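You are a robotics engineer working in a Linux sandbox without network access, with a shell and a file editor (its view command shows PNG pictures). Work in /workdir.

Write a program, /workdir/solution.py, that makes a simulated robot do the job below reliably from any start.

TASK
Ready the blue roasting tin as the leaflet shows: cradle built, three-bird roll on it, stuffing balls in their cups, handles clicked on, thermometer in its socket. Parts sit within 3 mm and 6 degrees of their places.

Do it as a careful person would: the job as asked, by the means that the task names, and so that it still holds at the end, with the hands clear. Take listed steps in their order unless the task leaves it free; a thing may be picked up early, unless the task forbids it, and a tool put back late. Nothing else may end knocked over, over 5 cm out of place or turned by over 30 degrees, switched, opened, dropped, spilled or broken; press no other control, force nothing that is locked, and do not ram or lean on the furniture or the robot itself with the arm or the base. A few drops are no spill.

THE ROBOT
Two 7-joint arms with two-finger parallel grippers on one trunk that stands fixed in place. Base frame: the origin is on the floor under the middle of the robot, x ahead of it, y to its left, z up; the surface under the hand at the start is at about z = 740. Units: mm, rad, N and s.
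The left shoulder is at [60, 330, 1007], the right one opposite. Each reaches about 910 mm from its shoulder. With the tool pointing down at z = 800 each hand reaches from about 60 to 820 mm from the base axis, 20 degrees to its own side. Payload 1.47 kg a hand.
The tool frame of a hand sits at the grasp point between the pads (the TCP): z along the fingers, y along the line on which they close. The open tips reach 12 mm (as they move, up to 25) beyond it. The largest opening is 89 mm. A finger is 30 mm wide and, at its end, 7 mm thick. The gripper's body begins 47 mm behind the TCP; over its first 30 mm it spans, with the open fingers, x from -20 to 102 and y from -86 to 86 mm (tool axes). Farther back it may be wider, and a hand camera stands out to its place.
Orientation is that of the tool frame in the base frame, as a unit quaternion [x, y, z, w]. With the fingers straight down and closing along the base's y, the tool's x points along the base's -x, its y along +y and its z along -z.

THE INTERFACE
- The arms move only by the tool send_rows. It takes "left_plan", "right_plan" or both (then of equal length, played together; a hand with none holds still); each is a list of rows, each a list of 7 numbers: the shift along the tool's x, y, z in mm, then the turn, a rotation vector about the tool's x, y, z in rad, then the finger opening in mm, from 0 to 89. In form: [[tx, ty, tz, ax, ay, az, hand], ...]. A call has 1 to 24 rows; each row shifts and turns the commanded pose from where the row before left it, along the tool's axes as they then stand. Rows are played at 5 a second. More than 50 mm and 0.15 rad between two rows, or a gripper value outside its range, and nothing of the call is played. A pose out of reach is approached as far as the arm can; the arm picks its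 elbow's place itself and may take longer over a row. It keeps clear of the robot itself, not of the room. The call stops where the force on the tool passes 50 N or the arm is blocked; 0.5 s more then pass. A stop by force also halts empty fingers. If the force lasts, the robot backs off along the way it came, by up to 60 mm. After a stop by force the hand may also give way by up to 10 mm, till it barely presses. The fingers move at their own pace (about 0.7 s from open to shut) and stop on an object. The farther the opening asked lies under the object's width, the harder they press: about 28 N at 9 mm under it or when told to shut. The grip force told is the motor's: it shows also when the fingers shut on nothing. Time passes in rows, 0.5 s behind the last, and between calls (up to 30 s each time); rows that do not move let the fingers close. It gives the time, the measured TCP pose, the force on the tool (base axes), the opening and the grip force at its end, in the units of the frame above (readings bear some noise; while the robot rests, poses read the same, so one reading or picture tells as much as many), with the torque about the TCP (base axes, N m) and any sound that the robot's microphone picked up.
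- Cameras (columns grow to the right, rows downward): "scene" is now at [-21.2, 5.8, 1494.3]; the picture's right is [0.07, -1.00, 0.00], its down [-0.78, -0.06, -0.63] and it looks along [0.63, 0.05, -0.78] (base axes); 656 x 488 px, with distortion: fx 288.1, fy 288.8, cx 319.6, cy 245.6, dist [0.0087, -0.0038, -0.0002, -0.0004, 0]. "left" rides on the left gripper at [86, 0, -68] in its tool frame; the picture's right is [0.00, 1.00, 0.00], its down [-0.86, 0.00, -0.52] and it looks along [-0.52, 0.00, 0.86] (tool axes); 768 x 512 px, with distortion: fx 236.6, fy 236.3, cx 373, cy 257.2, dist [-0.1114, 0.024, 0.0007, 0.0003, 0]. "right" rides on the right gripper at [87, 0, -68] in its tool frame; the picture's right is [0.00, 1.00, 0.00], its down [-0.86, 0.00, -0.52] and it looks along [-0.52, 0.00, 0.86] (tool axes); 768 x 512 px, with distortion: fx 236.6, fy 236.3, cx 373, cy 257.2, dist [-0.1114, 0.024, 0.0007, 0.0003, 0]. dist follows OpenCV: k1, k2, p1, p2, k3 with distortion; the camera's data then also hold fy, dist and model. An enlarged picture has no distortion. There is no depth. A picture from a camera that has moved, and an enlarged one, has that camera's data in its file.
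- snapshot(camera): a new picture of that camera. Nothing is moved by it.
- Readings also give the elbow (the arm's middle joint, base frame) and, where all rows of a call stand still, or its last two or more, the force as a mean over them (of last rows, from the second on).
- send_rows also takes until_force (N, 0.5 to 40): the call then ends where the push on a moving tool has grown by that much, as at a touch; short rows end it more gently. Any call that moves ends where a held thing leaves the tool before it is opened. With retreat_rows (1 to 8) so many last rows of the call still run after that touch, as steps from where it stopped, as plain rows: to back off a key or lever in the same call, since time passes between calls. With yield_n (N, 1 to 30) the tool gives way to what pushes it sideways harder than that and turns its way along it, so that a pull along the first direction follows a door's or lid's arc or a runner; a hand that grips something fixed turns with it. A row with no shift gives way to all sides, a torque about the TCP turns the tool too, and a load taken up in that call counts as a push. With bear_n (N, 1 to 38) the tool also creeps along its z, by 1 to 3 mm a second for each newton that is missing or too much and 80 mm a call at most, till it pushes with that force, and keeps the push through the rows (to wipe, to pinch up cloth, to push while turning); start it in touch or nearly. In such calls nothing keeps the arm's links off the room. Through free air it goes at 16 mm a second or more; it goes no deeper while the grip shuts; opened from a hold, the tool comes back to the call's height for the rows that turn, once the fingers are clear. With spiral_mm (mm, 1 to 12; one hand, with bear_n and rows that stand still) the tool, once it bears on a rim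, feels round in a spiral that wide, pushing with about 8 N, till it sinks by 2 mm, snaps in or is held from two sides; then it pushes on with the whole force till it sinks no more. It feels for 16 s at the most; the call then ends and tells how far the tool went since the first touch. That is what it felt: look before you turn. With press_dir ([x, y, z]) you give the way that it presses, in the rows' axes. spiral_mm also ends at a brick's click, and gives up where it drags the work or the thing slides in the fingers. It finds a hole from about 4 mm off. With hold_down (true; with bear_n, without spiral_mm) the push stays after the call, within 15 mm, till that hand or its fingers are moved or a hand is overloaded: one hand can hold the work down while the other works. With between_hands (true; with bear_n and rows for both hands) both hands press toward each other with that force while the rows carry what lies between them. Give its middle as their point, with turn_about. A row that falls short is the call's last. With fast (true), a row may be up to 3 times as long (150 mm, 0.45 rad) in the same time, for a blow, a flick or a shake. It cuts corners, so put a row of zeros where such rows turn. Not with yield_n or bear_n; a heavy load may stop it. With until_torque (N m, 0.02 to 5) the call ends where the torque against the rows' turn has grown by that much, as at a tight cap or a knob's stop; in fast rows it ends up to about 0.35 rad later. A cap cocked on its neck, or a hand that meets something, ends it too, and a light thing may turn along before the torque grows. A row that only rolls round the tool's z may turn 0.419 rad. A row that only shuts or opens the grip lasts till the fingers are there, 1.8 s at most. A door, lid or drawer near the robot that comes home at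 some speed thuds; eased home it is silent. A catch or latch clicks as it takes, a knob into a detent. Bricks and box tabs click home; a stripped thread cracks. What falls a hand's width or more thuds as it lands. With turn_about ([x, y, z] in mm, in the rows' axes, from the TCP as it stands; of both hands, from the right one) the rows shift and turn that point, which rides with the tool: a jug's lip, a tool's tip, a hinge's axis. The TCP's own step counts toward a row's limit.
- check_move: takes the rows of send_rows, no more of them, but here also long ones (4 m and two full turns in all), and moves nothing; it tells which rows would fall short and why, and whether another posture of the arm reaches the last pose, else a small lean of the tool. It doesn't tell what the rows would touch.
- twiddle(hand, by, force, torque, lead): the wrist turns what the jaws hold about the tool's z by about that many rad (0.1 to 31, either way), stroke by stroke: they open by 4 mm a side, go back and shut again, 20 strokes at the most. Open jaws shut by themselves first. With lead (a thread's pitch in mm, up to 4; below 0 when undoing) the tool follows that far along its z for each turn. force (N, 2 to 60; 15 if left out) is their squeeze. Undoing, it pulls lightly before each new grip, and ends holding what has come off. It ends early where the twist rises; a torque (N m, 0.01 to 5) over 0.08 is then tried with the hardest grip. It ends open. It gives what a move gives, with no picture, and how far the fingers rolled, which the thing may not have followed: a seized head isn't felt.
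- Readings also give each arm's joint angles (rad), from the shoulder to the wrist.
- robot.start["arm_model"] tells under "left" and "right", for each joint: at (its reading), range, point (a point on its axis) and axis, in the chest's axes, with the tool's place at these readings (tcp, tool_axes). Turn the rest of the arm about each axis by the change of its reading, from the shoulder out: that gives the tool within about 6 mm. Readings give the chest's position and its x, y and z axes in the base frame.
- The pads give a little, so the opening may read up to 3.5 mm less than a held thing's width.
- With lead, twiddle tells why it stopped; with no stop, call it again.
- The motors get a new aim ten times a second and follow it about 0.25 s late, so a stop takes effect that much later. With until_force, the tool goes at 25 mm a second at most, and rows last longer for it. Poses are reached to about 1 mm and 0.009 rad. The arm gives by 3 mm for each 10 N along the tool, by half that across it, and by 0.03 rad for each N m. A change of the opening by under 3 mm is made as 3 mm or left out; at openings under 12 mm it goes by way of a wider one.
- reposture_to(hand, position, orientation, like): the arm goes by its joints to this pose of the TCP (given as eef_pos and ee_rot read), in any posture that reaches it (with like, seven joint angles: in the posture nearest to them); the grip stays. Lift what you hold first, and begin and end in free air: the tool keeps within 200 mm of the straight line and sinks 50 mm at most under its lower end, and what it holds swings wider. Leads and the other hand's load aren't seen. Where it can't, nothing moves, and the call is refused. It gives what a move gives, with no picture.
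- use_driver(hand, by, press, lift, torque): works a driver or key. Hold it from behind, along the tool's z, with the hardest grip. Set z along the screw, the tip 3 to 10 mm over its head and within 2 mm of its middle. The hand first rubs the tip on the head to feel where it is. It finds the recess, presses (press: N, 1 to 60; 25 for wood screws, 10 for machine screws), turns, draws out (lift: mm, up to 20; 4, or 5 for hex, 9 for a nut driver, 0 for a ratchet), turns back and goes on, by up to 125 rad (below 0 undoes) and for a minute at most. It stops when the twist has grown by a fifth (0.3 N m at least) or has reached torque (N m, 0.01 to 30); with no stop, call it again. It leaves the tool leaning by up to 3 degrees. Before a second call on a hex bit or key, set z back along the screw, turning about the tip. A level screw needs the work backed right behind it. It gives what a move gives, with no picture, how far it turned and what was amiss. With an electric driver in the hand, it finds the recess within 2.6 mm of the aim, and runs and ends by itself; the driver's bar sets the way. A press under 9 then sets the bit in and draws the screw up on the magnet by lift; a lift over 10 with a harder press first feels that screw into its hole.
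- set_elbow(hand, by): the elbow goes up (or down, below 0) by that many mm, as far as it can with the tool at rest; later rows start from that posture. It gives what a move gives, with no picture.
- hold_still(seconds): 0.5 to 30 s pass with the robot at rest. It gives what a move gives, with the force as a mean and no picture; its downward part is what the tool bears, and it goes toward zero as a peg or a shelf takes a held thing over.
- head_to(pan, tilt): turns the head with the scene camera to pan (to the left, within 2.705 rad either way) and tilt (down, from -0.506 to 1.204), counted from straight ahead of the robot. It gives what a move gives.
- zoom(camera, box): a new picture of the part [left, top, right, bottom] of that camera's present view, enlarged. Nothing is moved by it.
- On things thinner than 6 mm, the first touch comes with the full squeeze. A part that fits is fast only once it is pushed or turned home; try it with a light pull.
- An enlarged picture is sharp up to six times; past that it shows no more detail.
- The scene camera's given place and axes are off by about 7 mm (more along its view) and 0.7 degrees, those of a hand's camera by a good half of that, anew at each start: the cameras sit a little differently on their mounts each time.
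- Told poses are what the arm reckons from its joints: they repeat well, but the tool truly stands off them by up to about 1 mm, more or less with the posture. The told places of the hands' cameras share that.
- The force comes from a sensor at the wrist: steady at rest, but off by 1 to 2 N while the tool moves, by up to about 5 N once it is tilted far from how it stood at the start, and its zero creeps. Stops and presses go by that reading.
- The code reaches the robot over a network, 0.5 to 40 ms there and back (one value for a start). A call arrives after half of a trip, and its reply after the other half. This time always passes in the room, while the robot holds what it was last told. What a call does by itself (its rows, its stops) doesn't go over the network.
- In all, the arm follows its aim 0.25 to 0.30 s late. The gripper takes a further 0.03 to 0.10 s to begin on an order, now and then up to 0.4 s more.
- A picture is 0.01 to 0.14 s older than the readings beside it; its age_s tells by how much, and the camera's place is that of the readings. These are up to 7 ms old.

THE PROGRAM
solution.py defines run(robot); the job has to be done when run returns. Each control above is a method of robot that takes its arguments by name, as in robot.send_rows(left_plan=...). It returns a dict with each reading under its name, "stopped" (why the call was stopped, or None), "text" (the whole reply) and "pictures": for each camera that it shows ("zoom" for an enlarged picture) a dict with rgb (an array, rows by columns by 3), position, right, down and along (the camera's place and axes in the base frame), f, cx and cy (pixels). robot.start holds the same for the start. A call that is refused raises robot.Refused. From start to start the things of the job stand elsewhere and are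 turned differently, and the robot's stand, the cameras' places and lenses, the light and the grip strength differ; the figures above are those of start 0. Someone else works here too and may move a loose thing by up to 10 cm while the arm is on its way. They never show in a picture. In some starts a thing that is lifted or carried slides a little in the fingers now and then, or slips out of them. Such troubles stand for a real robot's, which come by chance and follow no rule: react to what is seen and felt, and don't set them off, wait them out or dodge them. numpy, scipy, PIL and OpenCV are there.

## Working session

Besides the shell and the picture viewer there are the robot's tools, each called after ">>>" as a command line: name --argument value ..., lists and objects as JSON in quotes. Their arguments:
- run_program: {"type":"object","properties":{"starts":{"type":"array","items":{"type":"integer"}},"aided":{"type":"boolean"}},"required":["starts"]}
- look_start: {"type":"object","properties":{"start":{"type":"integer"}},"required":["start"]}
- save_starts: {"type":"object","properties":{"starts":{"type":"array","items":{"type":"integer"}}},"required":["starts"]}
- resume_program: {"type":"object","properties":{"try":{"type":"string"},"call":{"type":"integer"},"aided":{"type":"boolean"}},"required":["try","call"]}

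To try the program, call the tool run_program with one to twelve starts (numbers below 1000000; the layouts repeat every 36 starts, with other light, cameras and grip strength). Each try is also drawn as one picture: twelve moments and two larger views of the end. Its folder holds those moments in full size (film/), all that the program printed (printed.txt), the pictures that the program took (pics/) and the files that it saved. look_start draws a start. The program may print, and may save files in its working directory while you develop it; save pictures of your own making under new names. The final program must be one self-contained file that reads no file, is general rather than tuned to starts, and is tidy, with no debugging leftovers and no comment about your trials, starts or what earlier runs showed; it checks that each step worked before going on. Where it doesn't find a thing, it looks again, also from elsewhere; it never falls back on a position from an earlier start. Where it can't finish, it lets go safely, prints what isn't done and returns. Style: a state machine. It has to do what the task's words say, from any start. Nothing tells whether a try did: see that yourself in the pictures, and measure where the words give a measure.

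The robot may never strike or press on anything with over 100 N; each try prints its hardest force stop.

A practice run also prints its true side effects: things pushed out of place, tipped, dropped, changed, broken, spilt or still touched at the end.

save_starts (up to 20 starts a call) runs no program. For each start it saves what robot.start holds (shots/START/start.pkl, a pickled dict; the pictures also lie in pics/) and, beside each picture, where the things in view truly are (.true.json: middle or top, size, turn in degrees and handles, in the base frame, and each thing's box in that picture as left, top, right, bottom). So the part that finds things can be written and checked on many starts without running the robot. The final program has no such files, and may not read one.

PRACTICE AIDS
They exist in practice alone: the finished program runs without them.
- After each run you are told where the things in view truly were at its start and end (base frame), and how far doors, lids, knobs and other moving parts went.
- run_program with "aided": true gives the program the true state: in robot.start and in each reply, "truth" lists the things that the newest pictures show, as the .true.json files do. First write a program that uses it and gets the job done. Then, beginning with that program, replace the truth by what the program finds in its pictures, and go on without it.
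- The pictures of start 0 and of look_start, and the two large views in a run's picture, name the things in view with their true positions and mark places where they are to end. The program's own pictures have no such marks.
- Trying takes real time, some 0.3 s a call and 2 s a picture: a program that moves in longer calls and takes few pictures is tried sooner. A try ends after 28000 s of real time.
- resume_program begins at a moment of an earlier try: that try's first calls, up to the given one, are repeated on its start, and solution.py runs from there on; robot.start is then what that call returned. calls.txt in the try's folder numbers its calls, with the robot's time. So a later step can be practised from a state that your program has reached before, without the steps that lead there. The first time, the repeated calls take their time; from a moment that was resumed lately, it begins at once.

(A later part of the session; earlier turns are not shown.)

```bash
cd /workdir; cat src/70_plan.py
```

```text
# ---------------------------------------------------------------- choosing grips and paths

HOVER, LEAST_ROOM = 70.0, 0.6


@dataclass(eq=False)
class Move:
    """One hand takes a thing with the tool at pick, and lets go of it with the tool at put.

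    place is None where the thing is only shifted, and grip too where the fingers, open by opening, only drag it."""

    hand: Hand
    thing: Thing
    grip: Grip
    opening: float
    pick: np.ndarray
    put: np.ndarray
    place: Place = None
    shifts: bool = True


def backed(T, by=HOVER):
    return T @ shift(0, 0, -by)


class Options:
    """Tool poses for one end of a move, by grip, site and twin. The room round one is checked once it is a favourite.

    The fingers open by spread beyond the grip's width, and the tool needs room to rise by lift."""

    def __init__(self, hand, holds, sites, clutter_at, spread, lift=50):
        self.hand, self.holds, self.clutter_at, self.spread, self.lift = hand, holds, clutter_at, spread, lift
        self.poses = poses = sites @ np.array([grip.pose for grip in holds])[:, None, None]
        lean = np.degrees(np.arccos(np.clip(-poses[..., 2, 2], -1, 1)))
        heights = sites[..., 2, 3] - sites[..., 2, 3].min(-1, keepdims=True)
        self.costs = np.where(lean < 62, 0.03 * lean + 0.5 * heights, np.inf)
        for variants in (poses, backed(poses), raised(poses, lift)):
            able = np.isfinite(self.costs)
            self.costs[able] += strain(hand.side, variants[able]) / 3
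        for T in hand.failures:
            self.costs += 6 * (np.abs(poses - T).max(-2) @ [25, 25, 25, 1] < 9)
        self.checked = np.zeros(self.costs.shape, bool)

    def best(self):
        return self.costs.reshape(len(self.costs), -1).min(1)

    def favourite(self, k):
        return (k, *np.unravel_index(self.costs[k].argmin(), self.costs.shape[1:]))

    def settled(self, k):
        """Whether the favourite with grip k has been checked before; checks it otherwise."""
        index = self.favourite(k)
        if self.checked[index]:
            return True
        T, clutter, shut, room = self.poses[index], self.clutter_at(index[1]), self.holds[k].width, 12.0
        wide, risen = shut + self.spread, raised(T, self.lift)
        for pose, gap in ((T, wide), (T, shut), (backed(T, 20), wide), (backed(T), wide), (raised(T, 0.4 * self.lift), shut),
                          (risen, shut)):
            room = clutter.round_hand(pose, gap, room) if room > LEAST_ROOM else room
        for pose in (T, backed(T), risen):
            room = min(room, clutter.round_arm(self.hand.side, pose) / 2) if room > LEAST_ROOM else room
        self.costs[index] += 6 / room - 6 / 12 if room > LEAST_ROOM else np.inf
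        self.checked[index] = True
        return False


def best_pair(pairs):
    """Of pairs of Options (picks and puts, one pair a hand, the first preferred) the easiest two poses with the same grip.

    Returns the hand, the grip, the site's number and the two poses; None if there are none."""
    holds = pairs[0][0].holds
    extras = np.add.outer(0.7 * np.arange(len(pairs)), [grip.cost for grip in holds])
    totals = np.array([picks.best() + puts.best() for picks, puts in pairs]) + extras
    while np.isfinite(totals.min()):
        choice, k = np.unravel_index(totals.argmin(), totals.shape)
        picks, puts = pairs[choice]
        if all(options.settled(k) for options in sorted((puts, picks), key=lambda options: options.costs.size)):
            pick = picks.favourite(k)
            return picks.hand, holds[k], pick[1], picks.poses[pick], puts.poses[puts.favourite(k)]
        totals[choice, k] = picks.costs[k].min() + puts.costs[k].min() + extras[choice, k]
    return None


def plan_move(world, hands, things, goals, rough=False):
    """The easiest way to take one of the things to one of the goal poses, or None."""
    kind = things[0].kind
    holds = [grip for grip in kind.grips if rough or not grip.rough]
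    starts = np.array([thing.pose for thing in things])[:, None] @ np.array(kind.twins)
    round_thing = functools.cache(lambda k: world.clutter(things[k]))
    round_goal = world.clutter(things[0] if len(things) == 1 else None)
    found = best_pair([(Options(hand, holds, starts, round_thing, kind.margin),
                        Options(hand, holds, np.array(goals)[None], lambda _: round_goal, kind.slack)) for hand in hands])
    if found is None:
        return None
    hand, grip, site, pick, put = found
    return Move(hand, things[site], grip, grip.width + kind.margin, pick, put)


def plan_put(world, hand, width, goals):
    """The best of the goal poses for the thing that the hand holds, or None."""
    held, clutter = world.held, world.clutter()
    puts = Options(hand, [Grip(inverse(held.pose), width)], np.array(goals)[None], lambda _: clutter,
                   held.kind.slack)
    while np.isfinite(puts.best()[0]):
        if puts.settled(0):
            return goals[puts.favourite(0)[2]]
    return None


def seats(world, place):
    """All the poses in which a part may be let go of at its place."""
    twins = place.kind.twins
    if place.kind is BALL:
        twins = [raised(T, by) for T in spins(Z, (90, 98, 82), HALF_TURNS) for by in (0, 5, 9)]
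    return world.tin.pose @ raised(place.pose, place.drop) @ np.array(twins)


def free_spots(world, without=None):
    """Spots on the free table in front of the robot, the handiest first."""
    xs, ys = np.arange(max(world.bounds()[0][0] + 60, 300), 640, 20), np.arange(-300, 400, 20)
    spots = np.array([spot for spot in itertools.product(xs, ys) if world.floor((*spot, 0)) == TABLE])
    spots = spots[cKDTree(world.clutter(without).points[:, :2]).query(spots)[0] > 45]
    return spots[np.argsort(np.linalg.norm((spots - [400, 0]) * [1, 1.3], axis=1))]


def rest_spots(world, thing, lay, count=14):
    """Poses in which the thing could be laid down on the free table in that way."""
    kind, low = thing.kind, world.bounds()[0]
    taken, chosen, poses = cKDTree(world.clutter(thing).points[:, :2]), [], []
    yaws = np.arange(0, 360 if lay[2, 2] < 0.9 else kind.period or 1, 30)
    for spot in free_spots(world, thing):
        if len(chosen) < count and all(np.linalg.norm(spot - other) > 50 for other in chosen):
            turned = [flat(*spot, TABLE, yaw) @ lay for yaw in yaws]
            turned = [T for T in turned if taken.query(carry(T, kind.shape.skin[::5])[:, :2])[0].min() > 25
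                      and carry(T, kind.shape.skin)[:, 0].min() > low[0] + 25]
            chosen, poses = chosen + [spot] * bool(turned), poses + turned
    return poses


def plan_relay(world, hands, things, goals):
    """A move to a spot on the table from which the goals are reached: at once, or by way of the kind's earlier lays."""
    kind = things[0].kind
    for remove, lay in enumerate(kind.lays):
        stops, reached = [Thing(kind, T) for T in rest_spots(world, things[0], lay)], []
        for _ in range(4):
            onward = plan_move(world, world.hands, stops, goals, rough=remove > 0) if stops and len(goals) else None
            if not onward:
                break
            reached += list(onward.thing.pose @ np.array(kind.twins))
            move = plan_move(world, hands, things, reached[-len(kind.twins):], rough=True)
            if move:
                return move
            stops.remove(onward.thing)
        goals = reached
    return None


@functools.cache
def hooks():
    """Poses of the shut fingers just behind a handle, down at the floor or only over its upper edge.

    The origin is on the floor, and x points into the handle's side."""
    outline, poses = Shape(1.5), []
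    for (low, high), k in itertools.product(finger_boxes(0)[:3], (1, -1)):
        outline.box(low * [1, k, 1], high * [1, k, 1], edges=True)
    for lean, bearing, yaw in itertools.product((5, 16, 27, 36, 44, 51), range(0, 360, 30), range(0, 360, 30)):
        T = tool_pose((0, 0, 0), yaw, lean * turn(Z, bearing)[:2, 0])
        for height, play in ((2.5, 3), (9, 1.5)):
            points = carry(T, outline.points)
            lowest = points[:, 2].min()
            points = points[points[:, 2] < lowest + 16 - height]
            front = points[points[:, 0] > points[:, 0].max() - 1.5]
            if front[:, 2].min() < lowest + 3 or np.ptp(points[:, 0]) < 50:
                pose = shift(-play - points[:, 0].max(), -front[:, 1].mean(), height - lowest) @ T
                poses.append(Grip(pose, 0, 0.05 * (20 - np.ptp(front[:, 1])) + 0.03 * np.ptp(points[:, 0]) + 0.2 * height))
    return poses


def pushed(thing, contact, step):
    """Where a thing on the floor goes when a point of it is pushed along by a short step."""
    lever = contact - thing.pose[:3, 3]
    spread = thing.kind.shape.skin.var(0).sum()
    angle = np.degrees(np.cross(lever, step)[2] / (spread + lever[:2] @ lever[:2]))
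    return Thing(thing.kind, flat(*contact + step, angle) @ shift(*-contact) @ thing.pose)


def shoves(world, thing):
    """For each place at a handle's sides and ends: its pose, the poses to which it could be pushed, and what each gains."""
    clutter, spot = world.clutter(thing), free_spots(world)[0]
    base = flat(*thing.pose[:2, 3], world.floor(thing.pose[:3, 3]), yaw_of(thing.pose))
    faces = [flat(along, -9, 0, 90) for along in (0, 25, -25, 52, -52)] + [shift(-66)]
    least = min(clutter.gap_to(thing.skin) - 0.5, 4)

    def remoteness(thing):
        return np.linalg.norm(thing.skin[:, :2] - spot, axis=1).mean() - 2 * min(clutter.gap_to(thing.skin), 12)

    for face in (base @ twin @ face for twin in HALF_TURNS for face in faces):
        ends, gains = [], []
        for skew in (0, 20, -20):
            step, moved = 10 * (face @ turn(Z, skew))[:3, 0], thing
            for count in range(1, 9):
                moved = pushed(moved, face[:3, 3] + (count - 1) * step, step)
                if clutter.gap_to(moved.skin) < least or apart(moved.pose, thing.pose)[1] > 35:
                    break
                gain = remoteness(thing) - remoteness(moved)
                if gain > 4:
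                    ends, gains = ends + [shift(*(count + 0.3) * step) @ face], gains + [gain]
        if ends:
            yield face, np.array(ends), np.array(gains)


def plan_drag(world, hands, things):
    """A move that sets the shut fingers against one of the handles and brings it toward free room, or None."""
    choices = [(thing, *shove) for thing in things for shove in shoves(world, thing)]
    for thing, face, ends, gains in sorted(choices, key=lambda choice: -choice[-1].max()):
        clutter = world.clutter(thing)
        pairs = [[Options(hand, hooks(), sites, lambda _: clutter, 0, 0) for sites in (face[None, None], ends[None])]
                 for hand in hands]
        for _, puts in pairs:
            puts.costs -= 0.08 * gains
        found = best_pair(pairs)
        if found:
            hand, _, _, pick, put = found
            if clutter.round(hand.side, (pick + put) / 2, 0) > LEAST_ROOM:
                return Move(hand, thing, None, 0, pick, put)
    return None


def plan_step(world, hands, things, place):
    """A move straight to the place, or else one that makes such a move possible."""
    goals = seats(world, place)
    move = plan_move(world, hands, things, goals)
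    if move:
        move.place, move.shifts = place, False
    move = move or plan_relay(world, hands, things, goals)
    return move or (plan_drag(world, hands, things) if place.kind is HANDLE else None)


def within_reach(side, T):
    """T, drawn in toward the shoulder as far as the arm needs."""
    inward = unit((shoulder(side) - T[:3, 3]) * [1, 1, 0])
    poses = np.array([shift(*(inward * by)) @ T for by in range(0, 200, 10)])
    return poses[(posture(side, poses)[0][:, 3] > 0.66).argmax()]


def detours(side, A, B):
    """Ways from A to B as lists of stops: straight, then over ever higher arches, then round by chance."""
    def lifted(T, height):
        return within_reach(side, raised(T, height - T[2, 3])) if height > T[2, 3] else T

    for height in (0, 850, 875, 900, 930, 970):
        yield [A, lifted(A, height), lifted(B, height), B]
    random = np.random.default_rng(0)
    for k in range(400):
        stops = []
        for near, far in ((A, B), (B, A)):
            T = (near if random.random() < 0.7 else far).copy()
            T[:3, 3] = near[:3, 3] + (far - near)[:3, 3] * random.uniform(0, 0.5)
            scatter = (30 + k / 3) * random.normal([-0.4, -0.4 * side, 0.8], 0.7)
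            scatter[2] = max(scatter[2], min(A[2, 3], B[2, 3]) - T[2, 3])
            stops.append(within_reach(side, shift(*scatter) @ T))
        yield [A, *stops, B]


def plan_path(hand, goal, clutter, load=None):
    """Straight legs from the hand's pose to goal that keep clear, or None. load: points on what the hand holds."""
    def room(T):
        space = clutter.round(hand.side, T, max(hand.opening, hand.gap), 16)
        if load is not None:
            points = carry(T, load)
            space = min(space, clutter.gap_to(points), points[:, 2].min() - TABLE)
        return space

    def passable(path):
        if np.abs(np.diff(posture(hand.side, path)[0], axis=0)).max() > 0.6:
            return False
        if np.isinf(strain(hand.side, path[2:], 0.15)).any():
            return False
        needs = np.min([0.7 * space - 1 + 0.08 * np.linalg.norm(path[:, :3, 3] - T[:3, 3], axis=1)
                        for T, space in ends], 0)
        return all(room(path[k]) >= min(needs[k], 14) for k in np.random.default_rng(0).permutation(len(path)))

    ends = [(T, room(T)) for T in (hand.aim, goal)]
    for stops in detours(hand.side, hand.aim, goal):
        legs = [sweep(hand.side, A, B) for A, B in zip(stops, stops[1:]) if A is not B]
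        if passable(np.concatenate(legs)):
            return legs
    return None


def stretches(legs):
    """The legs, cut up and grouped so that the tool turns only a little in each group: the elbow drifts as it turns."""
    groups = [[]]
    for leg in legs:
        first, *others = np.array_split(leg, int(sum(apart(A, B)[1] for A, B in zip(leg, leg[1:])) / 50) + 1)
        groups[-1].append(first)
        groups += [[piece] for piece in others]
    return groups


def viewpoint(hand, clutter, point, distance, twist_by=0.0):
    """A pose from which the hand's camera sees the point, the camera's side turned by twist_by from outward."""
    outward = unit((point - shoulder(hand.side))[:2])
    yaw = np.degrees(np.arctan2(outward[1], outward[0])) + twist_by
    for farther, lean, slant in itertools.product((0, 40, 90), (0, 15, 30), (26, 13, 0)):
        T = tool_pose((0, 0, 0), yaw, outward * lean)
        ray = carry(T @ turn(Y, -slant), Z)
        T = shift(*(point - (distance + farther) * ray - carry(T, hand.camera_on_tool[:3, 3]))) @ T
        if strain(hand.side, T) < 3 and clutter.round(hand.side, T, hand.opening) > 18:
            return T
    return None
```

```bash
cd /workdir; cat src/27_kinds.py; cat dev/why.py; cat dev/ed.py; grep -n "SETBACK\|^.*move \|== " runs/060_start33/log.txt | tail -90 | cut -c1-200
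```

```text
def fingertips(gap):
    """How far the fingertips reach beyond the tool's origin at an opening."""
    return np.sqrt(55 ** 2 - (gap / 2 - 9) ** 2) - 30


@dataclass(eq=False)
class Grip:
    """A pose of the tool in a thing's frame, and how wide the thing is there. A rough grip only serves to shift it.

    The fingers go deeper by sink unless they touch the floor first, as their rounded ends would squeeze a thin thing out."""

    pose: np.ndarray
    width: float
    cost: float = 0.0
    rough: bool = False
    sink: float = 0.0


@dataclass(eq=False)
class Kind:
    """A sort of thing.

    rests: the ways it lies on a floor at z = 0, under the sign by which it is then first noticed.
    period: the turn on the floor after which it looks the same. proof: the least support that counts as seen.
    twins: moves that leave it the same. The fingers come wider than a grip's width by margin, shut under it by bite and let
    go by slack. squeeze: the light grip force that food is held with. squashed: how it looks in the fingers, if they change it.
    sidestep leads from one close look at it to the next (tool axes). tumbles: more ways it may lie after a fall.
    lays: the ways it is laid down on the table between two moves, the handiest first; its last rest if none are given."""

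    name: str
    shape: Shape
    rests: dict
    period: float
    colour: str = ""
    proof: float = 0.4
    count: int = 1
    twins: list = ()
    grips: list = ()
    margin: float = 10.0
    bite: float = 10.0
    slack: float = 10.0
    squeeze: float = None
    squashed: "Kind" = None
    spin_axis: int = None
    sidestep: tuple = (0, 45, 0)
    tumbles: list = ()
    lays: list = ()

    def __post_init__(self):
        self.lays = self.lays or [T for some in self.rests.values() for T in some][-1:]

    def locate(self, pictures, T, span, grain=0.7):
        span = np.array(span, float)
        if self is BALL:
            return locate_ball(pictures, T, span)
        if self.spin_axis is not None:
            span[3 + self.spin_axis] = 0
        return locate(pictures, self.shape, T, span, grain)


@dataclass(eq=False)
class Thing:
    kind: Kind
    pose: np.ndarray

    @property
    def skin(self):
        return carry(self.pose, self.kind.shape.skin)

    @property
    def solids(self):
        return self.kind.shape.solids_at(self.pose)


def grips(width, depth, pitches=(0,), rolls=(0,), offsets=(0,), at=np.eye(4), cost=0.0, rough=False, sink=0.0):
    """Grips from above that close along y, the fingertips depth beyond the point at."""
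    return [Grip(at @ turn(X, 180) @ turn(Y, pitch) @ turn(X, roll) @ shift(offset, 0, depth - fingertips(width)),
                 width, cost + 0.03 * abs(offset) + 0.01 * abs(roll), rough, sink)
            for pitch, roll, offset in itertools.product(pitches, rolls, offsets)]


def spins(axis, angles, flips=(np.eye(4),)):
    return [turn(axis, angle) @ flip for angle in angles for flip in flips]


FINGERS, IN_STAND = fingers_shape(), shift(0, 0, 68)
POST_GRIPS = [grip for y, k, (pitch, z, offset, depth) in itertools.product((52.3, -52.3), (1, -1), (
    (0, 62, 0, 4), (25, 66, 0, 8), (45, 63, -15, 3), (55, 64, -15, 2.6), (80, 66, 0, -0.5), (100, 66, 0, -0.5),
    (120, 56, 15, 2.4), (135, 56, 15, 3)))
    for grip in grips(11, depth, (k * pitch,), offsets=(k * offset,), at=shift(0, y, z), rough=True, sink=2)]
EDGE_GRIPS = [grip for k in (1, -1)
              for grip in grips(42.3, 2, at=shift(0, 0, 21.1) @ turn(Y, 90 * k) @ turn(Z, 90), cost=1.0, rough=True, sink=2)]
ROOM = Kind("table", room_shape(), {}, 360)
LEAFLET = Kind("leaflet", leaflet_shape(), {}, 360)
TIN = Kind("tin", tin_shape(), {"blue": [np.eye(4)]}, 180, "blue", 0.3)
TRAY = Kind("tray", tray_shape(), {"white": [np.eye(4)]}, 90, "white")
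STAND = Kind("stand", stand_shape(), {"brown": [np.eye(4)]}, 0, "brown", 0.5)
FRAME = Kind("frame", frame_shape(), {"rack": [shift(0, 0, 8)]}, 180, proof=0.36, count=2, twins=HALF_TURNS,
             grips=grips(6, 0, (0, 8, 16, -8, -16), at=flat(0, 0, 19, 90)) + POST_GRIPS + EDGE_GRIPS, margin=14, slack=14,
             lays=[np.eye(4), shift(0, 0, 3) @ turn(Y, 90)],
             tumbles=[shift(0, 0, z) @ turn(Y, tilt) for z, tilt in ((1, 0), (3, 25), (3, 50), (3, 70), (3.5, 90), (22, 104))])
ROD = Kind("rod", rod_shape(), {"rack": [shift(0, 0, 19.5)], "lines": [shift(0, 0, 6)]}, 180, proof=0.28, count=5,
           twins=spins(X, range(-30, 31, 5), HALF_TURNS),
           grips=grips(6.5, 7, (0, 10, -10), sink=1.5) + grips(6.5, 4.5, (0, 10, -10, 20, -20), cost=2.0, sink=3)
           + grips(6.5, 4.5, (0, 15, -15), offsets=(20, -20, 40, -40, 60, -60), rough=True, sink=3)
           + grips(6.5, 2, (10, -10), offsets=(0, 40, -40), cost=3.0, rough=True, sink=3),
           margin=9, slack=9, spin_axis=0, tumbles=[shift(0, 0, z) @ turn(Y, tilt) for z, tilt in ((40, 0), (28, 12), (28, -12))])
ROLL = Kind("roll", roll_shape(), {"meat": [shift(0, 0, 28.3)]}, 180, "meat", 0.3,
            twins=spins(X, range(-20, 21, 5), HALF_TURNS), grips=grips(55.5, 8, (0, 10, -10, 20, -20)),
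            margin=15, bite=10.5, slack=8, squeeze=4.3, spin_axis=0, tumbles=[shift(0, 0, 60)],
            squashed=Kind("squashed roll", squashed_roll_shape(), {}, 180, proof=0.3, spin_axis=0))
BALL = Kind("ball", Sphere(15.5), {"crust": [shift(0, 0, 15.3)]}, 0, "crust", 0.45, count=8,
            twins=spins(Z, range(0, 360, 15)),
            grips=grips(31, 5, (0, 4, 7, 10, 16, 23, 30, -10), (0, 8, -8), (0, 4, -4))
            + grips(31, 3.5, (0, 4, 7, 10, 20), (15, -15, 21, -21), (0, 4), cost=0.5) + grips(31, 5, (38, 45), rough=True),
            margin=11, bite=2.6, slack=6, squeeze=2.3, sidestep=(-70, 0, 0), tumbles=[shift(0, 0, 50)])
HANDLE = Kind("handle", handle_shape(), {"red": [shift(0, 0, 7.5)]}, 180, "red", count=2, twins=HALF_TURNS,
              grips=grips(18, 0, (0, 10, -10, 20, -20))
              + grips(18, 0, (0, 20, -20), (10, -10), rough=True, sink=3)
              + grips(18, 0, (0, 20, -20, 35, -35), offsets=(40, -40), cost=1.0, rough=True), slack=5,
              tumbles=[shift(0, 0, 9) @ turn(X, 90), shift(0, 0, 45), shift(0, 0, 25) @ turn(Y, 15), shift(0, 0, 25) @ turn(Y, -15)])
THERMOMETER = Kind("thermometer", thermometer_shape(),
                   {"corners": [shift(0, 0, 19.4) @ turn(Y, 90), shift(0, 0, 20.5) @ turn(Y, 74.7)]}, 360, proof=0.28,
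                   twins=spins(Z, range(0, 360, 10)),
                   grips=grips(39, 6, (0, 10, 20, 30))
                   + grips(39, 7, (-22, -30, -38, -45, -52), offsets=(0, 6), cost=0.5)
                   + grips(39, 7, (36, 42, 48), offsets=(0, -6, 6), cost=0.5)
                   + grips(39, 5, (60, -60, 75, -75, 90, -90, 105, -105, 120, -120), rough=True)
                   + grips(13, -7, (0, 20, -20), at=turn(X, 90), rough=True)
                   + [grip for z in (-24, -36) for grip in grips(8, 5, (0, 15, -15, 30, -30, 45, -45), (0, 12, -12),
                                                                 at=shift(0, 0, z) @ turn(Y, 90), cost=1.0, rough=True)],
                   margin=11, slack=5, spin_axis=2,
                   tumbles=[IN_STAND, shift(0, 0, 6.7) @ turn(Y, 180), shift(0, 0, 25) @ turn(Y, 125)])
PARTS = FRAME, ROD, ROLL, BALL, HANDLE, THERMOMETER


class Rack:
    """The rack in which all the parts of a kind lie side by side: its own kind, their kind as one row, their slots."""

    def __init__(self, kind, shape, slots):
        self.kind, row = Kind("rack", shape, {}, 180), Shape()
        self.slots = [slot @ kind.rests["rack"][0] for slot in slots]
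        for slot in self.slots:
            row.add(kind.shape, slot)
        self.row = Kind(kind.name + "s", row, {"rack": [np.eye(4)]}, 180, proof=kind.proof)


RACKS = {FRAME: Rack(FRAME, rack_shape((45, 50), (17, 31), 21), [shift(x) for x in (-24, 24)]),
         ROD: Rack(ROD, rack_shape((70, 77), (55, 65), 24), [shift(0, y) for y in range(-64, 65, 32)])}


@dataclass(eq=False)
class Place:
    """Where a part belongs in the tin's frame; part is what sits there.

    Where the fingers have no room farther down, the part is let go of drop mm higher. It goes in from entry mm above that."""

    kind: Kind
    pose: np.ndarray
    entry: float
    drop: float = 0.0
    part: Thing = None


def leaflet_steps():
    """The places of all parts, in the leaflet's order. Places in one list may be filled in any order."""
    rods = [Place(ROD, shift(0, y, TIN_FLOOR + z), 14) for y, z in NOTCHES]
    return [[Place(FRAME, shift(x, 0, TIN_FLOOR), 20) for x in (SLOT_X, -SLOT_X)],
            rods[:1], rods[1:3], rods[3:],
            [Place(ROLL, shift(0, 0, TIN_FLOOR + 59.4), 3)],
            [Place(BALL, shift(x, y, TIN_FLOOR + 15.3), 3) for x, y in CUPS],
            [Place(HANDLE, flat(x, 0, TIN_FLOOR + 75.2 + 7.5, 90), 6, 6) for x in (SLOT_X, -SLOT_X)],
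            [Place(THERMOMETER, shift(SOCKET_X, 0, TIN_FLOOR + 63.6), 14, 17.4)]]


import sys; sys.path.insert(0,'/workdir/dev')
from plantest2 import *
# why.py RUN STATE KIND : best room of each grip for the loose thing
def why(w,hands,t):
    kind=t.kind; cl=w.clutter(t)
    for gi,g in enumerate(kind.grips):
        rows=[]
        for h in hands:
            for tw in kind.twins:
                T=t.pose@tw@g.pose; lean=np.degrees(np.arccos(-T[2,2]))
                if lean>62: continue
                st=[float(strain(h.side,P)) for P in (T,backed(T),raised(T,50))]
                wide=g.width+kind.margin
                rh=min(cl.round_hand(P,gp,12) for P,gp in ((T,wide),(T,g.width),(backed(T,20),wide),(backed(T),wide),(raised(T,20),g.width)))
                ra=min(cl.round_arm(h.side,P) for P in (T,backed(T),raised(T,50)))
                rows.append((np.isfinite(st).all(),round(min(rh,ra/2 if np.isfinite(ra) else -99),1),h.name[0],ang(T),np.round(st,1),round(rh,1),round(ra,1)))
        rows.sort(key=lambda r:(not r[0],-r[1]))
        if rows: print(gi,'R' if g.rough else ' ',*rows[0][2:])
if __name__=='__main__':
    j=state(sys.argv[1],int(sys.argv[2])); w=j.world
    print('room',pv(w.room.pose),'tin',pv(w.tin.pose),'stand',w.stand and pv(w.stand.pose),len(w.lumps))
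    for t in w.loose:
        if t.kind.name==sys.argv[3]: print(pv(t.pose)); why(w,j.hands,t)
def sub(f,a,b,n=1):
    f='/workdir/src/'+f if not f.startswith('/') else f
    import glob
    f=glob.glob(f+'*')[0]
    s=open(f).read(); assert s.count(a)>=1,(f,a)
    assert n!=1 or s.count(a)==1,('ambiguous',f,a)
    open(f,'w').write(s.replace(a,b))
def block(f,start,end,new):
    import glob
    f=glob.glob('/workdir/src/'+f+'*')[0]
    s=open(f).read(); assert s.count(start)==1,(f,start,s.count(start)); i=s.index(start); j=s.index(end,i+len(start)) if end else len(s)
    open(f,'w').write(s[:i]+new+s[j:])
1174:== AIM
1187:== GRASP
1199:== LIFT
1202:== CARRY
1208:== SEAT
1226:== RELEASE
1234:== CHECK
1242:== CHOOSE
1244:move right ball (488.9 -237.9 778.9 yaw 15.0 z 0.000 -0.000 -1.000) -> (478.5 77.8 778.9 yaw 0.3 z 0.000 -0.000 -1.000) True
1245:== AIM
1254:== GRASP
1266:== LIFT
1269:== CARRY
1275:== SEAT
1293:== RELEASE
1301:== CHECK
1309:== CHOOSE
1311:move right ball (366.2 -208.9 774.9 yaw 15.0 z 0.000 -0.000 -1.000) -> (478.3 143.7 778.9 yaw 0.3 z 0.000 -0.000 -1.000) True
1312:== AIM
1321:== GRASP
1333:== LIFT
1336:== CARRY
1342:== SEAT
1360:== RELEASE
1368:== CHECK
1376:== CHOOSE
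1378:move right ball (522.7 -90.8 777.5 yaw 90.0 z 0.000 0.070 -0.998) -> (476.4 209.7 778.9 yaw 0.4 z 0.070 0.000 -0.998) True
1379:== AIM
1390:== GRASP
1402:== LIFT
1405:== CARRY
1413:== SEAT
1431:== RELEASE
1439:== CHECK
1447:== CHOOSE
1449:== INSPECT
1475:== CHOOSE
1477:move left handle (335.6 356.8 772.1 yaw -34.6 z -0.143 0.099 -0.985) -> (569.5 16.1 857.3 yaw 0.3 z -0.174 -0.001 -0.985) True
1478:== AIM
1491:== GRASP
1504:== LIFT
1513:== CARRY
1534:== SEAT
1550:== RELEASE
1558:== CLICK
1582:== CHECK
1591:== CHOOSE
1593:move left handle (842.9 440.9 770.9 yaw -15.5 z 0.566 -0.157 -0.809) -> (840.7 418.0 770.9 yaw -15.5 z 0.566 -0.157 -0.809) False
1594:== AIM
1604:== DRAG
1623:== SURVEY
1642:== CHOOSE
1644:move left handle (856.1 419.3 778.1 yaw 119.7 z 0.534 -0.246 -0.809) -> (852.8 406.7 778.1 yaw 119.7 z 0.534 -0.246 -0.809) False
1645:== AIM
1659:== DRAG
1670:== SURVEY
1689:== CHOOSE
1691:move left handle (854.7 411.5 778.1 yaw 116.8 z 0.521 -0.273 -0.809) -> (850.8 399.1 778.1 yaw 116.8 z 0.521 -0.273 -0.809) False
1692:== AIM
1706:== DRAG
1717:== SURVEY
1736:== CHOOSE
1738:SETBACK the handle can't be brought to its place
1739:== RECOVER
1741:== CHOOSE
1743:== SEARCH
1762:== CHOOSE
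1764:SETBACK the handle can't be brought to its place
1765:== RECOVER
1767:== CHOOSE
1769:== SEARCH
1791:== CHOOSE
1793:SETBACK the handle can't be brought to its place
1794:== RECOVER
1796:== CHOOSE
1798:== SEARCH
1816:== CHOOSE
1818:SETBACK the handle can't be brought to its place
1819:== RECOVER
1821:== CHOOSE
1823:== SEARCH
1845:== CHOOSE
1847:SETBACK the handle can't be brought to its place
1848:== RECOVER
1850:== CHOOSE
1852:== SEARCH
1872:== CHOOSE
1874:SETBACK the handle can't be brought to its place
1875:== RECOVER
1877:== FINISH
```

```bash
cd /workdir; sed -n 1591,1765p runs/060_start33/log.txt | cut -c1-220; cat dev/hookwhy.py; cat dev/plantest2.py
```

```text
== CHOOSE
checkpoint 76 call 576
move left handle (842.9 440.9 770.9 yaw -15.5 z 0.566 -0.157 -0.809) -> (840.7 418.0 770.9 yaw -15.5 z 0.566 -0.157 -0.809) False
== AIM
play 20 {}
    l t 972.1 [791.62 408.34 827.66] e [ 0.37  0.08  0.17 -0.06 -0.15  0.04] F [-0.5  0.2  0.4] M [-0.03  0.01  0.03] gap 0.0 19.7 q [-0.372 0.799 0.307 1.574 0.269 0.236 -0.735]  
    l t 973.4 [791.62 408.04 827.76] e [ 0.49  0.36  0.13 -0.3   0.02  0.09] F [-0.1  0.   0.3] M [-0.02  0.04  0.03] gap 0.0 19.9 q [-0.131 0.778 0.021 1.532 0.744 0.323 -1.044]  
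    zoom 164 [155, 134, 549, 397]
play 6 {}
    l t 975.2 [803.62 452.34 827.36] e [ 0.02 -0.53  0.28 -0.27  0.02 -0.02] F [-0.2  0.   0.4] M [0.   0.02 0.05] gap 0.0 20.7 q [-0.197 0.841 0.014 1.417 0.716 0.401 -1.061]  
    zoom 165 [218, 132, 612, 394]
  fit handle (838.1 410.0 748.4 yaw 14.3 z -0.002 0.002 1.000) moved [ 0.1  -0.72  0.88 -0.11 -0.08 -0.2 ] proof 0.86
  fit handle (838.1 410.0 748.4 yaw 14.3 z -0.006 0.004 1.000) moved [ 0.05 -0.73  0.9  -0.29 -0.27 -0.18] proof 0.86
== DRAG
play 9 {}
    l t 979.4 [802.5  440.89 833.66] e [ 0.42  0.34 -0.24 -0.    0.05 -0.17] F [-0.5  0.   0.6] M [0.   0.03 0.06] gap 0.0 20.2 q [-0.126 0.817 -0.051 1.449 0.867 0.384 -0.550]  
play 10 {}
    l t 981.9 [801.85 428.44 839.25] e [ 0.42  0.27  0.8  -0.    0.03  0.09] F [-0.4  0.1  0.2] M [-0.03  0.    0.05] gap 0.0 20.4 q [-0.059 0.798 -0.110 1.475 1.028 0.377 0.040]  
play 10 {}
    l t 984.5 [799.96 415.89 846.3 ] e [ 0.16  0.32 -0.05  0.08 -0.18 -0.12] F [-0.2  0.   0.6] M [0.   0.07 0.06] gap 0.0 19.9 q [-0.003 0.777 -0.155 1.501 1.169 0.375 0.651]  
play 18 {}
    l t 988.6 [828.85 453.34 827.42] e [ 0.25 -0.4   0.43 -0.01 -0.02 -0.17] F [-0.5  0.   0.6] M [0.   0.04 0.06] gap 0.0 20.4 q [-0.049 0.929 -0.199 1.306 1.230 0.447 1.208]  
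play 6 {}
    l t 990.4 [854.25 446.34 800.12] e [ 0.33 -0.28  0.37 -0.15 -0.12 -0.09] F [-0.6 -0.1  0.4] M [-0.01  0.01  0.08] gap 0.0 20.4 q [-0.047 1.075 -0.206 1.131 1.197 0.452 1.281]  
    zoom 166 [43, 173, 412, 419]
  fit handle (837.7 409.7 748.4 yaw 14.2 z -0.002 0.002 1.000) moved [-0.46 -0.2   0.    0.    0.   -0.12] proof 0.77
play 11 {'until_force': 4}
    l t 993.3 [875.05 440.04 777.42] e [ 0.24 -0.72 -0.21 -0.15 -0.12 -0.09] F [-0.4  0.2  0.4] M [-0.04  0.03  0.05] gap 0.0 20.9 q [-0.045 1.218 -0.225 0.948 1.154 0.469 1.370]  
play 5 {'until_force': 14}
    l t 994.9 [873.05 417.24 776.62] e [ 0.64 -0.76  0.54 -0.01 -0.02 -0.17] F [-0.4 -0.1  0.7] M [0.01 0.05 0.08] gap 0.0 19.9 q [-0.009 1.190 -0.213 1.000 1.164 0.431 1.367]  
play 7 {}
    l t 996.8 [826.65 430.44 827.62] e [ 0.08 -0.28  0.35 -0.15  0.03 -0.23] F [-0.3  0.1  0.4] M [-0.03  0.05  0.05] gap 0.0 20.6 q [0.002 0.909 -0.213 1.342 1.265 0.421 1.204]  
== SURVEY
play 10 {}
    l t 999.5 [723.99 353.63 918.58] e [-0.15 -0.43 -0.1   0.07  0.16 -0.11] F [-0.2  0.1  0.4] M [-0.04  0.03  0.03] gap 0.0 19.7 q [0.319 0.461 -0.428 1.785 0.688 0.527 1.011]  
play 10 {}
    l t 1002.0 [ 622.26  276.96 1009.69] e [ 0.13  0.06 -0.33 -0.08  0.17 -0.14] F [0.1 0.  0.4] M [-0.03  0.05  0.02] gap 0.0 20.1 q [0.515 0.122 -0.459 1.864 0.133 0.920 0.784]  
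play 10 {}
    l t 1004.6 [ 519.91  199.63 1100.14] e [-0.09  0.37 -0.14  0.   -0.11  0.  ] F [0.  0.  0.4] M [-0.04  0.02  0.02] gap 0.0 20.7 q [0.606 0.007 -0.332 1.653 0.003 1.484 0.276]  
    l t 1006.3 [ 230.01  359.94 1200.74] e [-289.99 -159.94 -100.74   -0.11   -0.      0.  ] F [ 0.3 -0.2  0. ] M [-0.01  0.07  0.02] gap 0.0 20.0 q [-0.162 -0.853 -0.005 2.012 -0.003 1.983 -0.168]  
    zoom 167 [383, 240, 622, 418]
    zoom 168 [205, 226, 427, 391]
    zoom 169 [55, 210, 269, 369]
    zoom 170 [397, 148, 552, 263]
    zoom 171 [262, 140, 408, 248]
    zoom 172 [134, 124, 294, 242]
leaflet (789.6 155.5 740.0 yaw 0.6 z 0.000 0.000 1.000) 0.83
  in view tin (565.5 110.6 740.0 yaw -90.0 z 0.000 0.000 1.000) 0.8
  in view thermometer (753.8 113.5 758.6 yaw 152.4 z 0.863 0.505 -0.025) 0.51
handle red [0.6]
  found handle (838.8 397.9 747.5 yaw 5.3 z 0.000 0.000 1.000)
== CHOOSE
checkpoint 77 call 600
move left handle (856.1 419.3 778.1 yaw 119.7 z 0.534 -0.246 -0.809) -> (852.8 406.7 778.1 yaw 119.7 z 0.534 -0.246 -0.809) False
== AIM
    l t 1011.5 [ 519.21  200.53 1099.84] e [289.21 159.47 100.16   0.     0.     0.  ] F [-0.3  0.1  0.4] M [-0.04 -0.02  0.01] gap 0.0 20.0 q [0.222 0.002 0.054 1.658 0.000 1.482 0.276]  
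play 10 {}
    l t 1014.3 [ 618.68  279.47 1011.6 ] e [-0.22 -1.05 -0.24  0.08  0.02 -0.07] F [-0.3  0.   0.2] M [-0.04 -0.01  0.03] gap 0.0 20.7 q [0.117 0.134 -0.056 1.808 0.096 1.005 0.749]  
play 10 {}
    l t 1016.9 [718.51 358.17 922.91] e [ 0.45 -0.72 -0.09  0.11 -0.16 -0.15] F [-0.5  0.   0.4] M [-0.03 -0.02  0.05] gap 0.0 20.2 q [0.052 0.450 -0.164 1.700 0.450 0.675 1.068]  
play 10 {}
    l t 1020.2 [819.16 436.3  835.17] e [-0.53  0.33 -0.07  0.12 -0.11  0.06] F [-0.3  0.2  0.2] M [-0.05  0.01  0.05] gap 0.0 20.3 q [-0.134 0.904 -0.094 1.267 0.820 0.588 1.401]  
    zoom 173 [178, 139, 440, 314]
play 2 {}
    l t 1021.2 [819.06 436.3  835.07] e [-0.44  0.23 -0.04  0.09 -0.11 -0.04] F [-0.5  0.1  0.3] M [-0.04 -0.02  0.06] gap 0.0 20.1 q [-0.134 0.904 -0.094 1.267 0.820 0.588 1.401]  
    zoom 174 [178, 139, 440, 313]
  fit handle (838.1 398.1 749.8 yaw 4.3 z 0.008 -0.009 1.000) moved [-0.61  0.26  2.33  0.55  0.43 -0.92] proof 0.87
  fit handle (837.9 398.6 750.2 yaw 4.0 z 0.013 -0.016 1.000) moved [-0.79  0.85  2.7   0.96  0.7  -1.3 ] proof 0.87
== DRAG
play 6 {}
    l t 1024.8 [838.46 426.9  804.07] e [-0.19 -0.52 -0.15  0.08 -0.07 -0.3 ] F [-0.4 -0.1  0.3] M [-0.02  0.    0.07] gap 0.0 20.6 q [-0.127 1.033 -0.089 1.126 0.806 0.592 1.429]  
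    zoom 175 [132, 166, 438, 370]
  fit handle (838.1 399.5 749.8 yaw 4.0 z 0.008 -0.009 1.000) moved [ 0.04  1.41 -0.   -0.    0.   -0.34] proof 0.83
play 11 {'until_force': 4}
    l t 1027.8 [855.36 419.1  778.07] e [ 0.15 -0.39 -0.18 -0.05 -0.02 -0.36] F [-0.5  0.1  0.5] M [-0.03  0.    0.07] gap 0.0 20.3 q [-0.119 1.159 -0.094 0.976 0.785 0.602 1.473]  
play 3 {'until_force': 14}
    l t 1028.9 [852.06 406.9  779.36] e [-0.35  0.34 -1.2   0.01 -0.19  0.03] F [0.  1.5 2.2] M [-0.02  0.    0.06] gap 0.0 20.0 q [-0.101 1.129 -0.084 1.030 0.796 0.572 1.459]  
play 7 {}
    l t 1030.8 [814.46 424.5  834.77] e [ 0.32 -0.53 -0.42  0.06 -0.06 -0.02] F [-0.2  0.1  0.2] M [-0.05  0.02  0.05] gap 0.0 20.2 q [-0.126 0.880 -0.080 1.306 0.822 0.572 1.388]  
== SURVEY
play 9 {}
    l t 1033.3 [724.5  356.56 915.9 ] e [ 0.25 -0.63 -0.79 -0.24 -0.2  -0.12] F [-0.4  0.   0.2] M [-0.04 -0.02  0.05] gap 0.0 20.3 q [0.042 0.471 -0.152 1.695 0.489 0.648 1.087]  
play 10 {}
    l t 1035.8 [ 622.48  277.77 1007.69] e [-0.36  0.08  0.04 -0.15 -0.18 -0.1 ] F [-0.4  0.1  0.3] M [-0.06 -0.02  0.03] gap 0.0 20.8 q [0.171 0.145 -0.115 1.810 0.122 0.988 0.759]  
play 10 {}
    l t 1038.4 [ 520.11  199.64 1100.93] e [ 0.11  0.36 -0.93 -0.11 -0.23  0.  ] F [-0.2  0.1  0.3] M [-0.05 -0.02  0.02] gap 0.0 19.8 q [0.272 0.009 0.003 1.648 0.002 1.487 0.276]  
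    l t 1040.2 [ 229.51  360.14 1200.34] e [-290.49 -160.14 -100.33   -0.11   -0.11   -0.11] F [-0.1  0.2  0.1] M [-0.06  0.01  0.02] gap 0.0 19.8 q [-0.162 -0.853 -0.005 2.014 -0.002 1.983 -0.166]  
    zoom 176 [383, 240, 622, 418]
    zoom 177 [205, 226, 427, 391]
    zoom 178 [55, 210, 269, 369]
    zoom 179 [397, 148, 552, 263]
    zoom 180 [262, 140, 408, 248]
    zoom 181 [134, 124, 294, 242]
leaflet (789.6 155.4 740.0 yaw 0.6 z 0.000 0.000 1.000) 0.84
  in view tin (565.5 110.6 740.0 yaw -90.0 z 0.000 0.000 1.000) 0.79
  in view thermometer (753.8 113.5 758.6 yaw 152.4 z 0.863 0.505 -0.025) 0.5
handle red [0.48]
  found handle (836.4 391.0 747.5 yaw 2.3 z 0.000 0.000 1.000)
== CHOOSE
checkpoint 78 call 622
move left handle (854.7 411.5 778.1 yaw 116.8 z 0.521 -0.273 -0.809) -> (850.8 399.1 778.1 yaw 116.8 z 0.521 -0.273 -0.809) False
== AIM
    l t 1045.4 [ 520.31  200.64 1100.33] e [290.31 159.36  99.67  -0.11  -0.23  -0.11] F [-0.1  0.1  0.2] M [-0.05  0.    0.02] gap 0.0 20.1 q [0.220 0.007 0.054 1.651 0.002 1.487 0.274]  
play 10 {}
    l t 1048.8 [ 618.89  276.67 1012.39] e [-0.47 -0.04 -0.88 -0.08  0.11  0.05] F [-0.4 -0.2  0.5] M [-0.01 -0.01  0.04] gap 0.0 19.6 q [0.115 0.136 -0.054 1.803 0.110 1.011 0.726]  
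play 10 {}
    l t 1051.4 [719.32 353.58 923.81] e [-0.16  0.68 -0.4   0.21  0.01 -0.17] F [-0.1 -0.2  0.4] M [-0.01  0.03  0.04] gap 0.0 20.2 q [0.054 0.457 -0.166 1.682 0.463 0.700 1.035]  
play 10 {}
    l t 1053.9 [818.06 431.21 835.37] e [ 0.25  0.35 -0.8   0.13 -0.08 -0.01] F [-0.6 -0.1  0.5] M [-0.01 -0.01  0.08] gap 0.0 19.9 q [-0.138 0.908 -0.094 1.253 0.827 0.623 1.356]  
    zoom 182 [180, 140, 440, 313]
play 2 {}
    l t 1054.9 [818.06 431.01 835.47] e [ 0.05  0.26 -0.83  0.13 -0.08 -0.01] F [-0.5 -0.1  0.2] M [-0.03 -0.02  0.07] gap 0.0 20.2 q [-0.136 0.906 -0.094 1.255 0.827 0.623 1.356]  
    zoom 183 [180, 140, 440, 313]
  fit handle (835.9 391.5 749.7 yaw 1.7 z 0.006 -0.011 1.000) moved [-0.47  0.51  2.16  0.65  0.35 -0.68] proof 0.87
  fit handle (835.7 391.9 749.9 yaw 1.4 z 0.010 -0.019 1.000) moved [-0.59  0.94  2.44  1.09  0.53 -0.95] proof 0.87
== DRAG
play 6 {}
    l t 1058.5 [838.16 420.82 804.57] e [-0.28  0.4  -0.38  0.02 -0.01 -0.1 ] F [-0.4  0.   0.4] M [-0.02  0.    0.07] gap 0.0 20.0 q [-0.129 1.040 -0.089 1.108 0.813 0.627 1.384]  
    zoom 184 [130, 166, 437, 370]
  fit handle (835.8 391.3 749.7 yaw 1.3 z 0.006 -0.011 1.000) moved [-0.11 -0.25 -0.   -0.   -0.   -0.32] proof 0.85
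play 11 {'until_force': 4}
    l t 1061.4 [854.46 411.32 778.37] e [-0.46 -0.21 -0.1   0.02 -0.01 -0.1 ] F [-0.7 -0.1  0.3] M [-0.02 -0.04  0.09] gap 0.0 20.2 q [-0.117 1.162 -0.091 0.963 0.794 0.634 1.428]  
play 3 {'until_force': 14}
    l t 1062.5 [850.26 399.72 779.57] e [-0.46  0.48 -1.33 -0.07  0.05 -0.06] F [0.4 0.6 1.9] M [ 0.   -0.03  0.09] gap 0.0 20.5 q [-0.099 1.126 -0.084 1.028 0.806 0.599 1.417]  
play 7 {}
    l t 1064.5 [813.66 419.52 835.67] e [ 0.16  0.18 -1.18  0.02 -0.01 -0.1 ] F [-0.5 -0.1  0.2] M [-0.02 -0.03  0.08] gap 0.0 20.5 q [-0.126 0.883 -0.084 1.295 0.829 0.604 1.349]  
== SURVEY
play 9 {}
    l t 1066.9 [724.81 351.67 916.3 ] e [-0.79  0.52 -0.43  0.03 -0.11  0.01] F [-0.3 -0.2  0.6] M [0.   0.01 0.05] gap 0.0 20.0 q [0.044 0.478 -0.152 1.679 0.497 0.674 1.054]  
play 10 {}
    l t 1069.5 [ 622.18  275.57 1008.49] e [-0.45  0.52 -0.64 -0.13 -0.03  0.08] F [0. 0. 0.] M [-0.03  0.02  0.02] gap 0.0 20.1 q [0.175 0.147 -0.117 1.803 0.131 0.997 0.737]  
play 10 {}
    l t 1072.0 [ 520.41  199.64 1100.44] e [ 0.41  0.36 -0.44 -0.11  0.11 -0.11] F [-0.1 -0.1  0.3] M [-0.03  0.    0.02] gap 0.0 20.6 q [0.276 0.003 0.002 1.656 0.000 1.480 0.278]  
    l t 1073.7 [ 230.01  360.34 1200.14] e [-289.99 -160.34 -100.14   -0.11    0.34   -0.23] F [-0.1  0.   0.3] M [-0.04  0.    0.02] gap 0.0 20.1 q [-0.166 -0.860 -0.005 2.018 0.000 1.977 -0.168]  
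    zoom 185 [383, 240, 622, 418]
    zoom 186 [205, 226, 427, 391]
    zoom 187 [55, 210, 269, 369]
    zoom 188 [397, 148, 552, 263]
    zoom 189 [262, 140, 408, 248]
    zoom 190 [134, 124, 294, 242]
leaflet (789.6 155.4 740.0 yaw 0.6 z 0.000 0.000 1.000) 0.84
  in view tin (565.5 110.6 740.0 yaw -90.0 z 0.000 0.000 1.000) 0.79
  in view thermometer (753.8 113.5 758.6 yaw 152.4 z 0.863 0.505 -0.025) 0.51
handle red [0.41]
  found handle (834.4 386.0 747.5 yaw -0.6 z 0.000 0.000 1.000)
== CHOOSE
checkpoint 79 call 644
SETBACK the handle can't be brought to its place
== RECOVER
checkpoint 80 call 644
== CHOOSE
checkpoint 81 call 644
== SEARCH
    l t 1078.5 [ 520.21  199.74 1099.34] e [290.21 160.26 100.66   0.     0.    -0.11] F [-0.6 -0.2  0.5] M [-0.02 -0.09  0.02] gap 0.0 20.9 q [0.222 0.005 0.054 1.656 0.000 1.480 0.278]  
play 9 {}
    l t 1081.0 [ 659.23  311.05 1015.43] e [ 0.8  -0.38  0.11 -0.11 -0.12  0.16] F [-0.4 -0.3  0.2] M [ 0.   -0.05  0.02] gap 88.7 0.0 q [0.101 0.318 -0.077 1.531 0.012 1.164 0.625]  
play 9 {}
    l t 1083.3 [797.26 421.08 931.08] e [ 0.39 -0.4  -0.19 -0.02  0.06 -0.07] F [-0.5 -0.2  0.3] M [-0.01 -0.04  0.03] gap 88.7 0.1 q [-0.014 0.860 -0.213 0.972 0.202 1.065 0.998]  
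    zoom 191 [67, 30, 583, 374]
play 8 {}
    l t 1085.6 [780.08 402.25 936.32] e [ 0.01  0.68 -0.07  0.06 -0.06 -0.02] F [-0.6 -0.3  0.1] M [ 0.   -0.06  0.04] gap 88.7 0.0 q [-0.021 0.749 -0.133 1.138 0.117 1.000 0.534]  
play 9 {}
    l t 1087.9 [758.03 381.24 942.26] e [-0.24  0.14  0.06 -0.09 -0.06  0.08] F [-0.4 -0.2  0.4] M [-0.02 -0.02  0.03] gap 88.7 0.0 q [-0.056 0.632 -0.024 1.311 0.021 0.939 -0.016]  
    zoom 192 [154, 17, 601, 315]
play 8 {}
    l t 1090.1 [763.73 390.26 944.18] e [ 0.41 -0.12 -0.16 -0.    0.01  0.22] F [-0.6 -0.4  0.4] M [ 0.01 -0.05  0.04] gap 88.7 0.0 q [-0.131 0.658 0.066 1.264 -0.045 0.960 -0.510]  
play 9 {}
    l t 1092.5 [769.89 400.81 945.79] e [ 0.38 -0.19  0.07 -0.13 -0.01 -0.19] F [-0.6 -0.2  0.3] M [ 0.   -0.06  0.04] gap 88.7 0.1 q [-0.215 0.696 0.175 1.203 -0.124 0.993 -1.101]  
    zoom 193 [160, 0, 669, 339]
searching [834.4  385.99 740.  ] [191, 192, 193]
strays handle [('(835.1 385.0 748.3 yaw -0.8 z -0.000 0.018 1.000)', 0.85)]
== CHOOSE
checkpoint 82 call 654
SETBACK the handle can't be brought to its place
== RECOVER
import sys; sys.path.insert(0,'/workdir/dev')
from plantest2 import *
j=state('053_start20',97); w=j.world
t=[t for t in w.loose if t.kind is HANDLE][0]; print(pv(t.pose), 'free spot',free_spots(w)[0])
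cl=w.clutter(t); H=hooks(); print(len(H))
for face,ends,gains in shoves(w,t):
    P=face@np.array([g.pose for g in H]); 
    for side in (1,):
        st=np.array([strain(side,V) for V in (P,backed(P))]); ok=np.isfinite(st).all(0)
        rows=sorted(((min(cl.round_hand(T,0,12),cl.round_hand(backed(T),0,12)),min(cl.round_arm(side,T),cl.round_arm(side,backed(T)))/2,ang(T)) for T in P[ok]),key=lambda r:-min(r[:2]))
        print(pv(face),gains.max().round(1),ok.sum(),[(round(a,1),round(b,1),c) for a,b,c in rows[:2]])
import sys; sys.path.insert(0,'/workdir/dev')
from tinset import *
v.log=lambda *a:None
def ang(T):
    y,l=tool_angles(T); return '(%4.0f %4.0f %3.0f y%4.0f l%2.0f)'%(*T[:3,3],y,np.linalg.norm(l))
def job_of(k):
    for r in sorted(glob.glob(f'/workdir/runs/0[2-9][0-9]_start{k}'),reverse=True):
        r=r.split('/')[-1]
        for n in range(4):
            try: j=state(r,n)
            except Exception as e: break
            if j.world.tin and not j.world.placed and not j.world.held and not any(j.world.missing(kd) for kd in PARTS[:5]):
                j.world.steps=leaflet_steps(); return j
def play(w,hands,verbose=False,stop=None):
    for h in hands: h.aim=h.pose=h.gate.copy()
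    out=[]
    for it in range(30):
        pl=w.due()
        if not pl or pl.kind is stop: break
        kind=pl.kind; t0=time.time(); things=[t for t in w.loose if t.kind is kind]
        if not things: out.append('no '+kind.name); break
        m=plan_step(w,hands,things,pl)
        if not m: out.append(kind.name+':NONE'); t=things[0]; out.append(str(t.pose[:3,3].round())+str((w.tin.pose@pl.pose)[:3,3].round())); w.loose.remove(t); pl.part=t; t.pose=w.tin.pose@pl.pose; continue
        t1=time.time(); h=m.hand; s=h.name[0]
        if h is not hands[0]:
            if plan_path(hands[0],hands[0].gate,w.clutter()) is None: s+='!park'
            hands[0].aim=hands[0].gate.copy(); hands.reverse()
        if not m.grip:
            h.opening=h.gap=m.opening; s+='!to'*(plan_path(h,backed(m.pick),w.clutter()) is None); h.aim=backed(m.put); d=(m.put-m.pick)[:3,3]; L=np.linalg.norm(d); d=d/L
            loc=carry(inverse(m.thing.pose),carry(m.pick,(0,0,24))); dl=m.thing.pose[:3,:3].T@d
            c=carry(m.thing.pose,(np.clip(loc[0],-66,66),-9*np.sign(dl[1]),0) if abs(dl[1])>.7 else (-66*np.sign(dl[0]),0,0)); t=m.thing
            for i in range(10): t=pushed(t,c+i*d*(L-2.5)/10,d*(L-2.5)/10)
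            m.thing.pose=t.pose; out.append(s+'>drag(%.0f,%.0f,%.0f)'%(loc[0],*(L*dl[:2]))); continue
        h.opening=h.gap=m.grip.width+kind.margin
        if plan_path(h,backed(m.pick),w.clutter()) is None: s+='!to'+ang(h.aim)+ang(backed(m.pick))
        w.loose.remove(m.thing); held=inverse(m.pick)@m.thing.pose; h.opening=h.gap=m.grip.width
        h.aim=raised(m.pick,50)
        if plan_path(h,raised(m.put,50),w.clutter(),carry(held,kind.shape.skin[::2])) is None: s+='!carry'+ang(h.aim)+ang(raised(m.put,50))
        h.aim=backed(m.put); m.thing.pose=m.put@held
        if m.place: m.place.part=m.thing
        else: w.loose.append(m.thing); s+='>rest%d'%kind.grips.index(m.grip)
        if verbose: print(kind.name,s,ang(m.pick),ang(m.put),kind.grips.index(m.grip),'%.1f %.1f'%(t1-t0,time.time()-t1))
        out.append(s)
    return out
if __name__=='__main__':
  for k in [int(a) for a in sys.argv[1:] if a!='v']:
    j=job_of(k); T0=time.time()
    if not j: print(k,'none'); continue
    print(k,pv(j.world.tin.pose)[:28],' '.join(play(j.world,list(j.world.hands),'v' in sys.argv)),round(time.time()-T0),flush=True)
```

```bash
cd /workdir; ls runs/060_start33 | grep -v "^state" | head -20; ls runs/060_start33/pics | tail -3; ls runs | grep -v start | tail -5
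```

```text
calls.txt
film
film.png
fits.pkl
log.txt
pics
printed.txt
searches.pkl
solution.py
749_zoom.png
752_zoom.json
752_zoom.png
```

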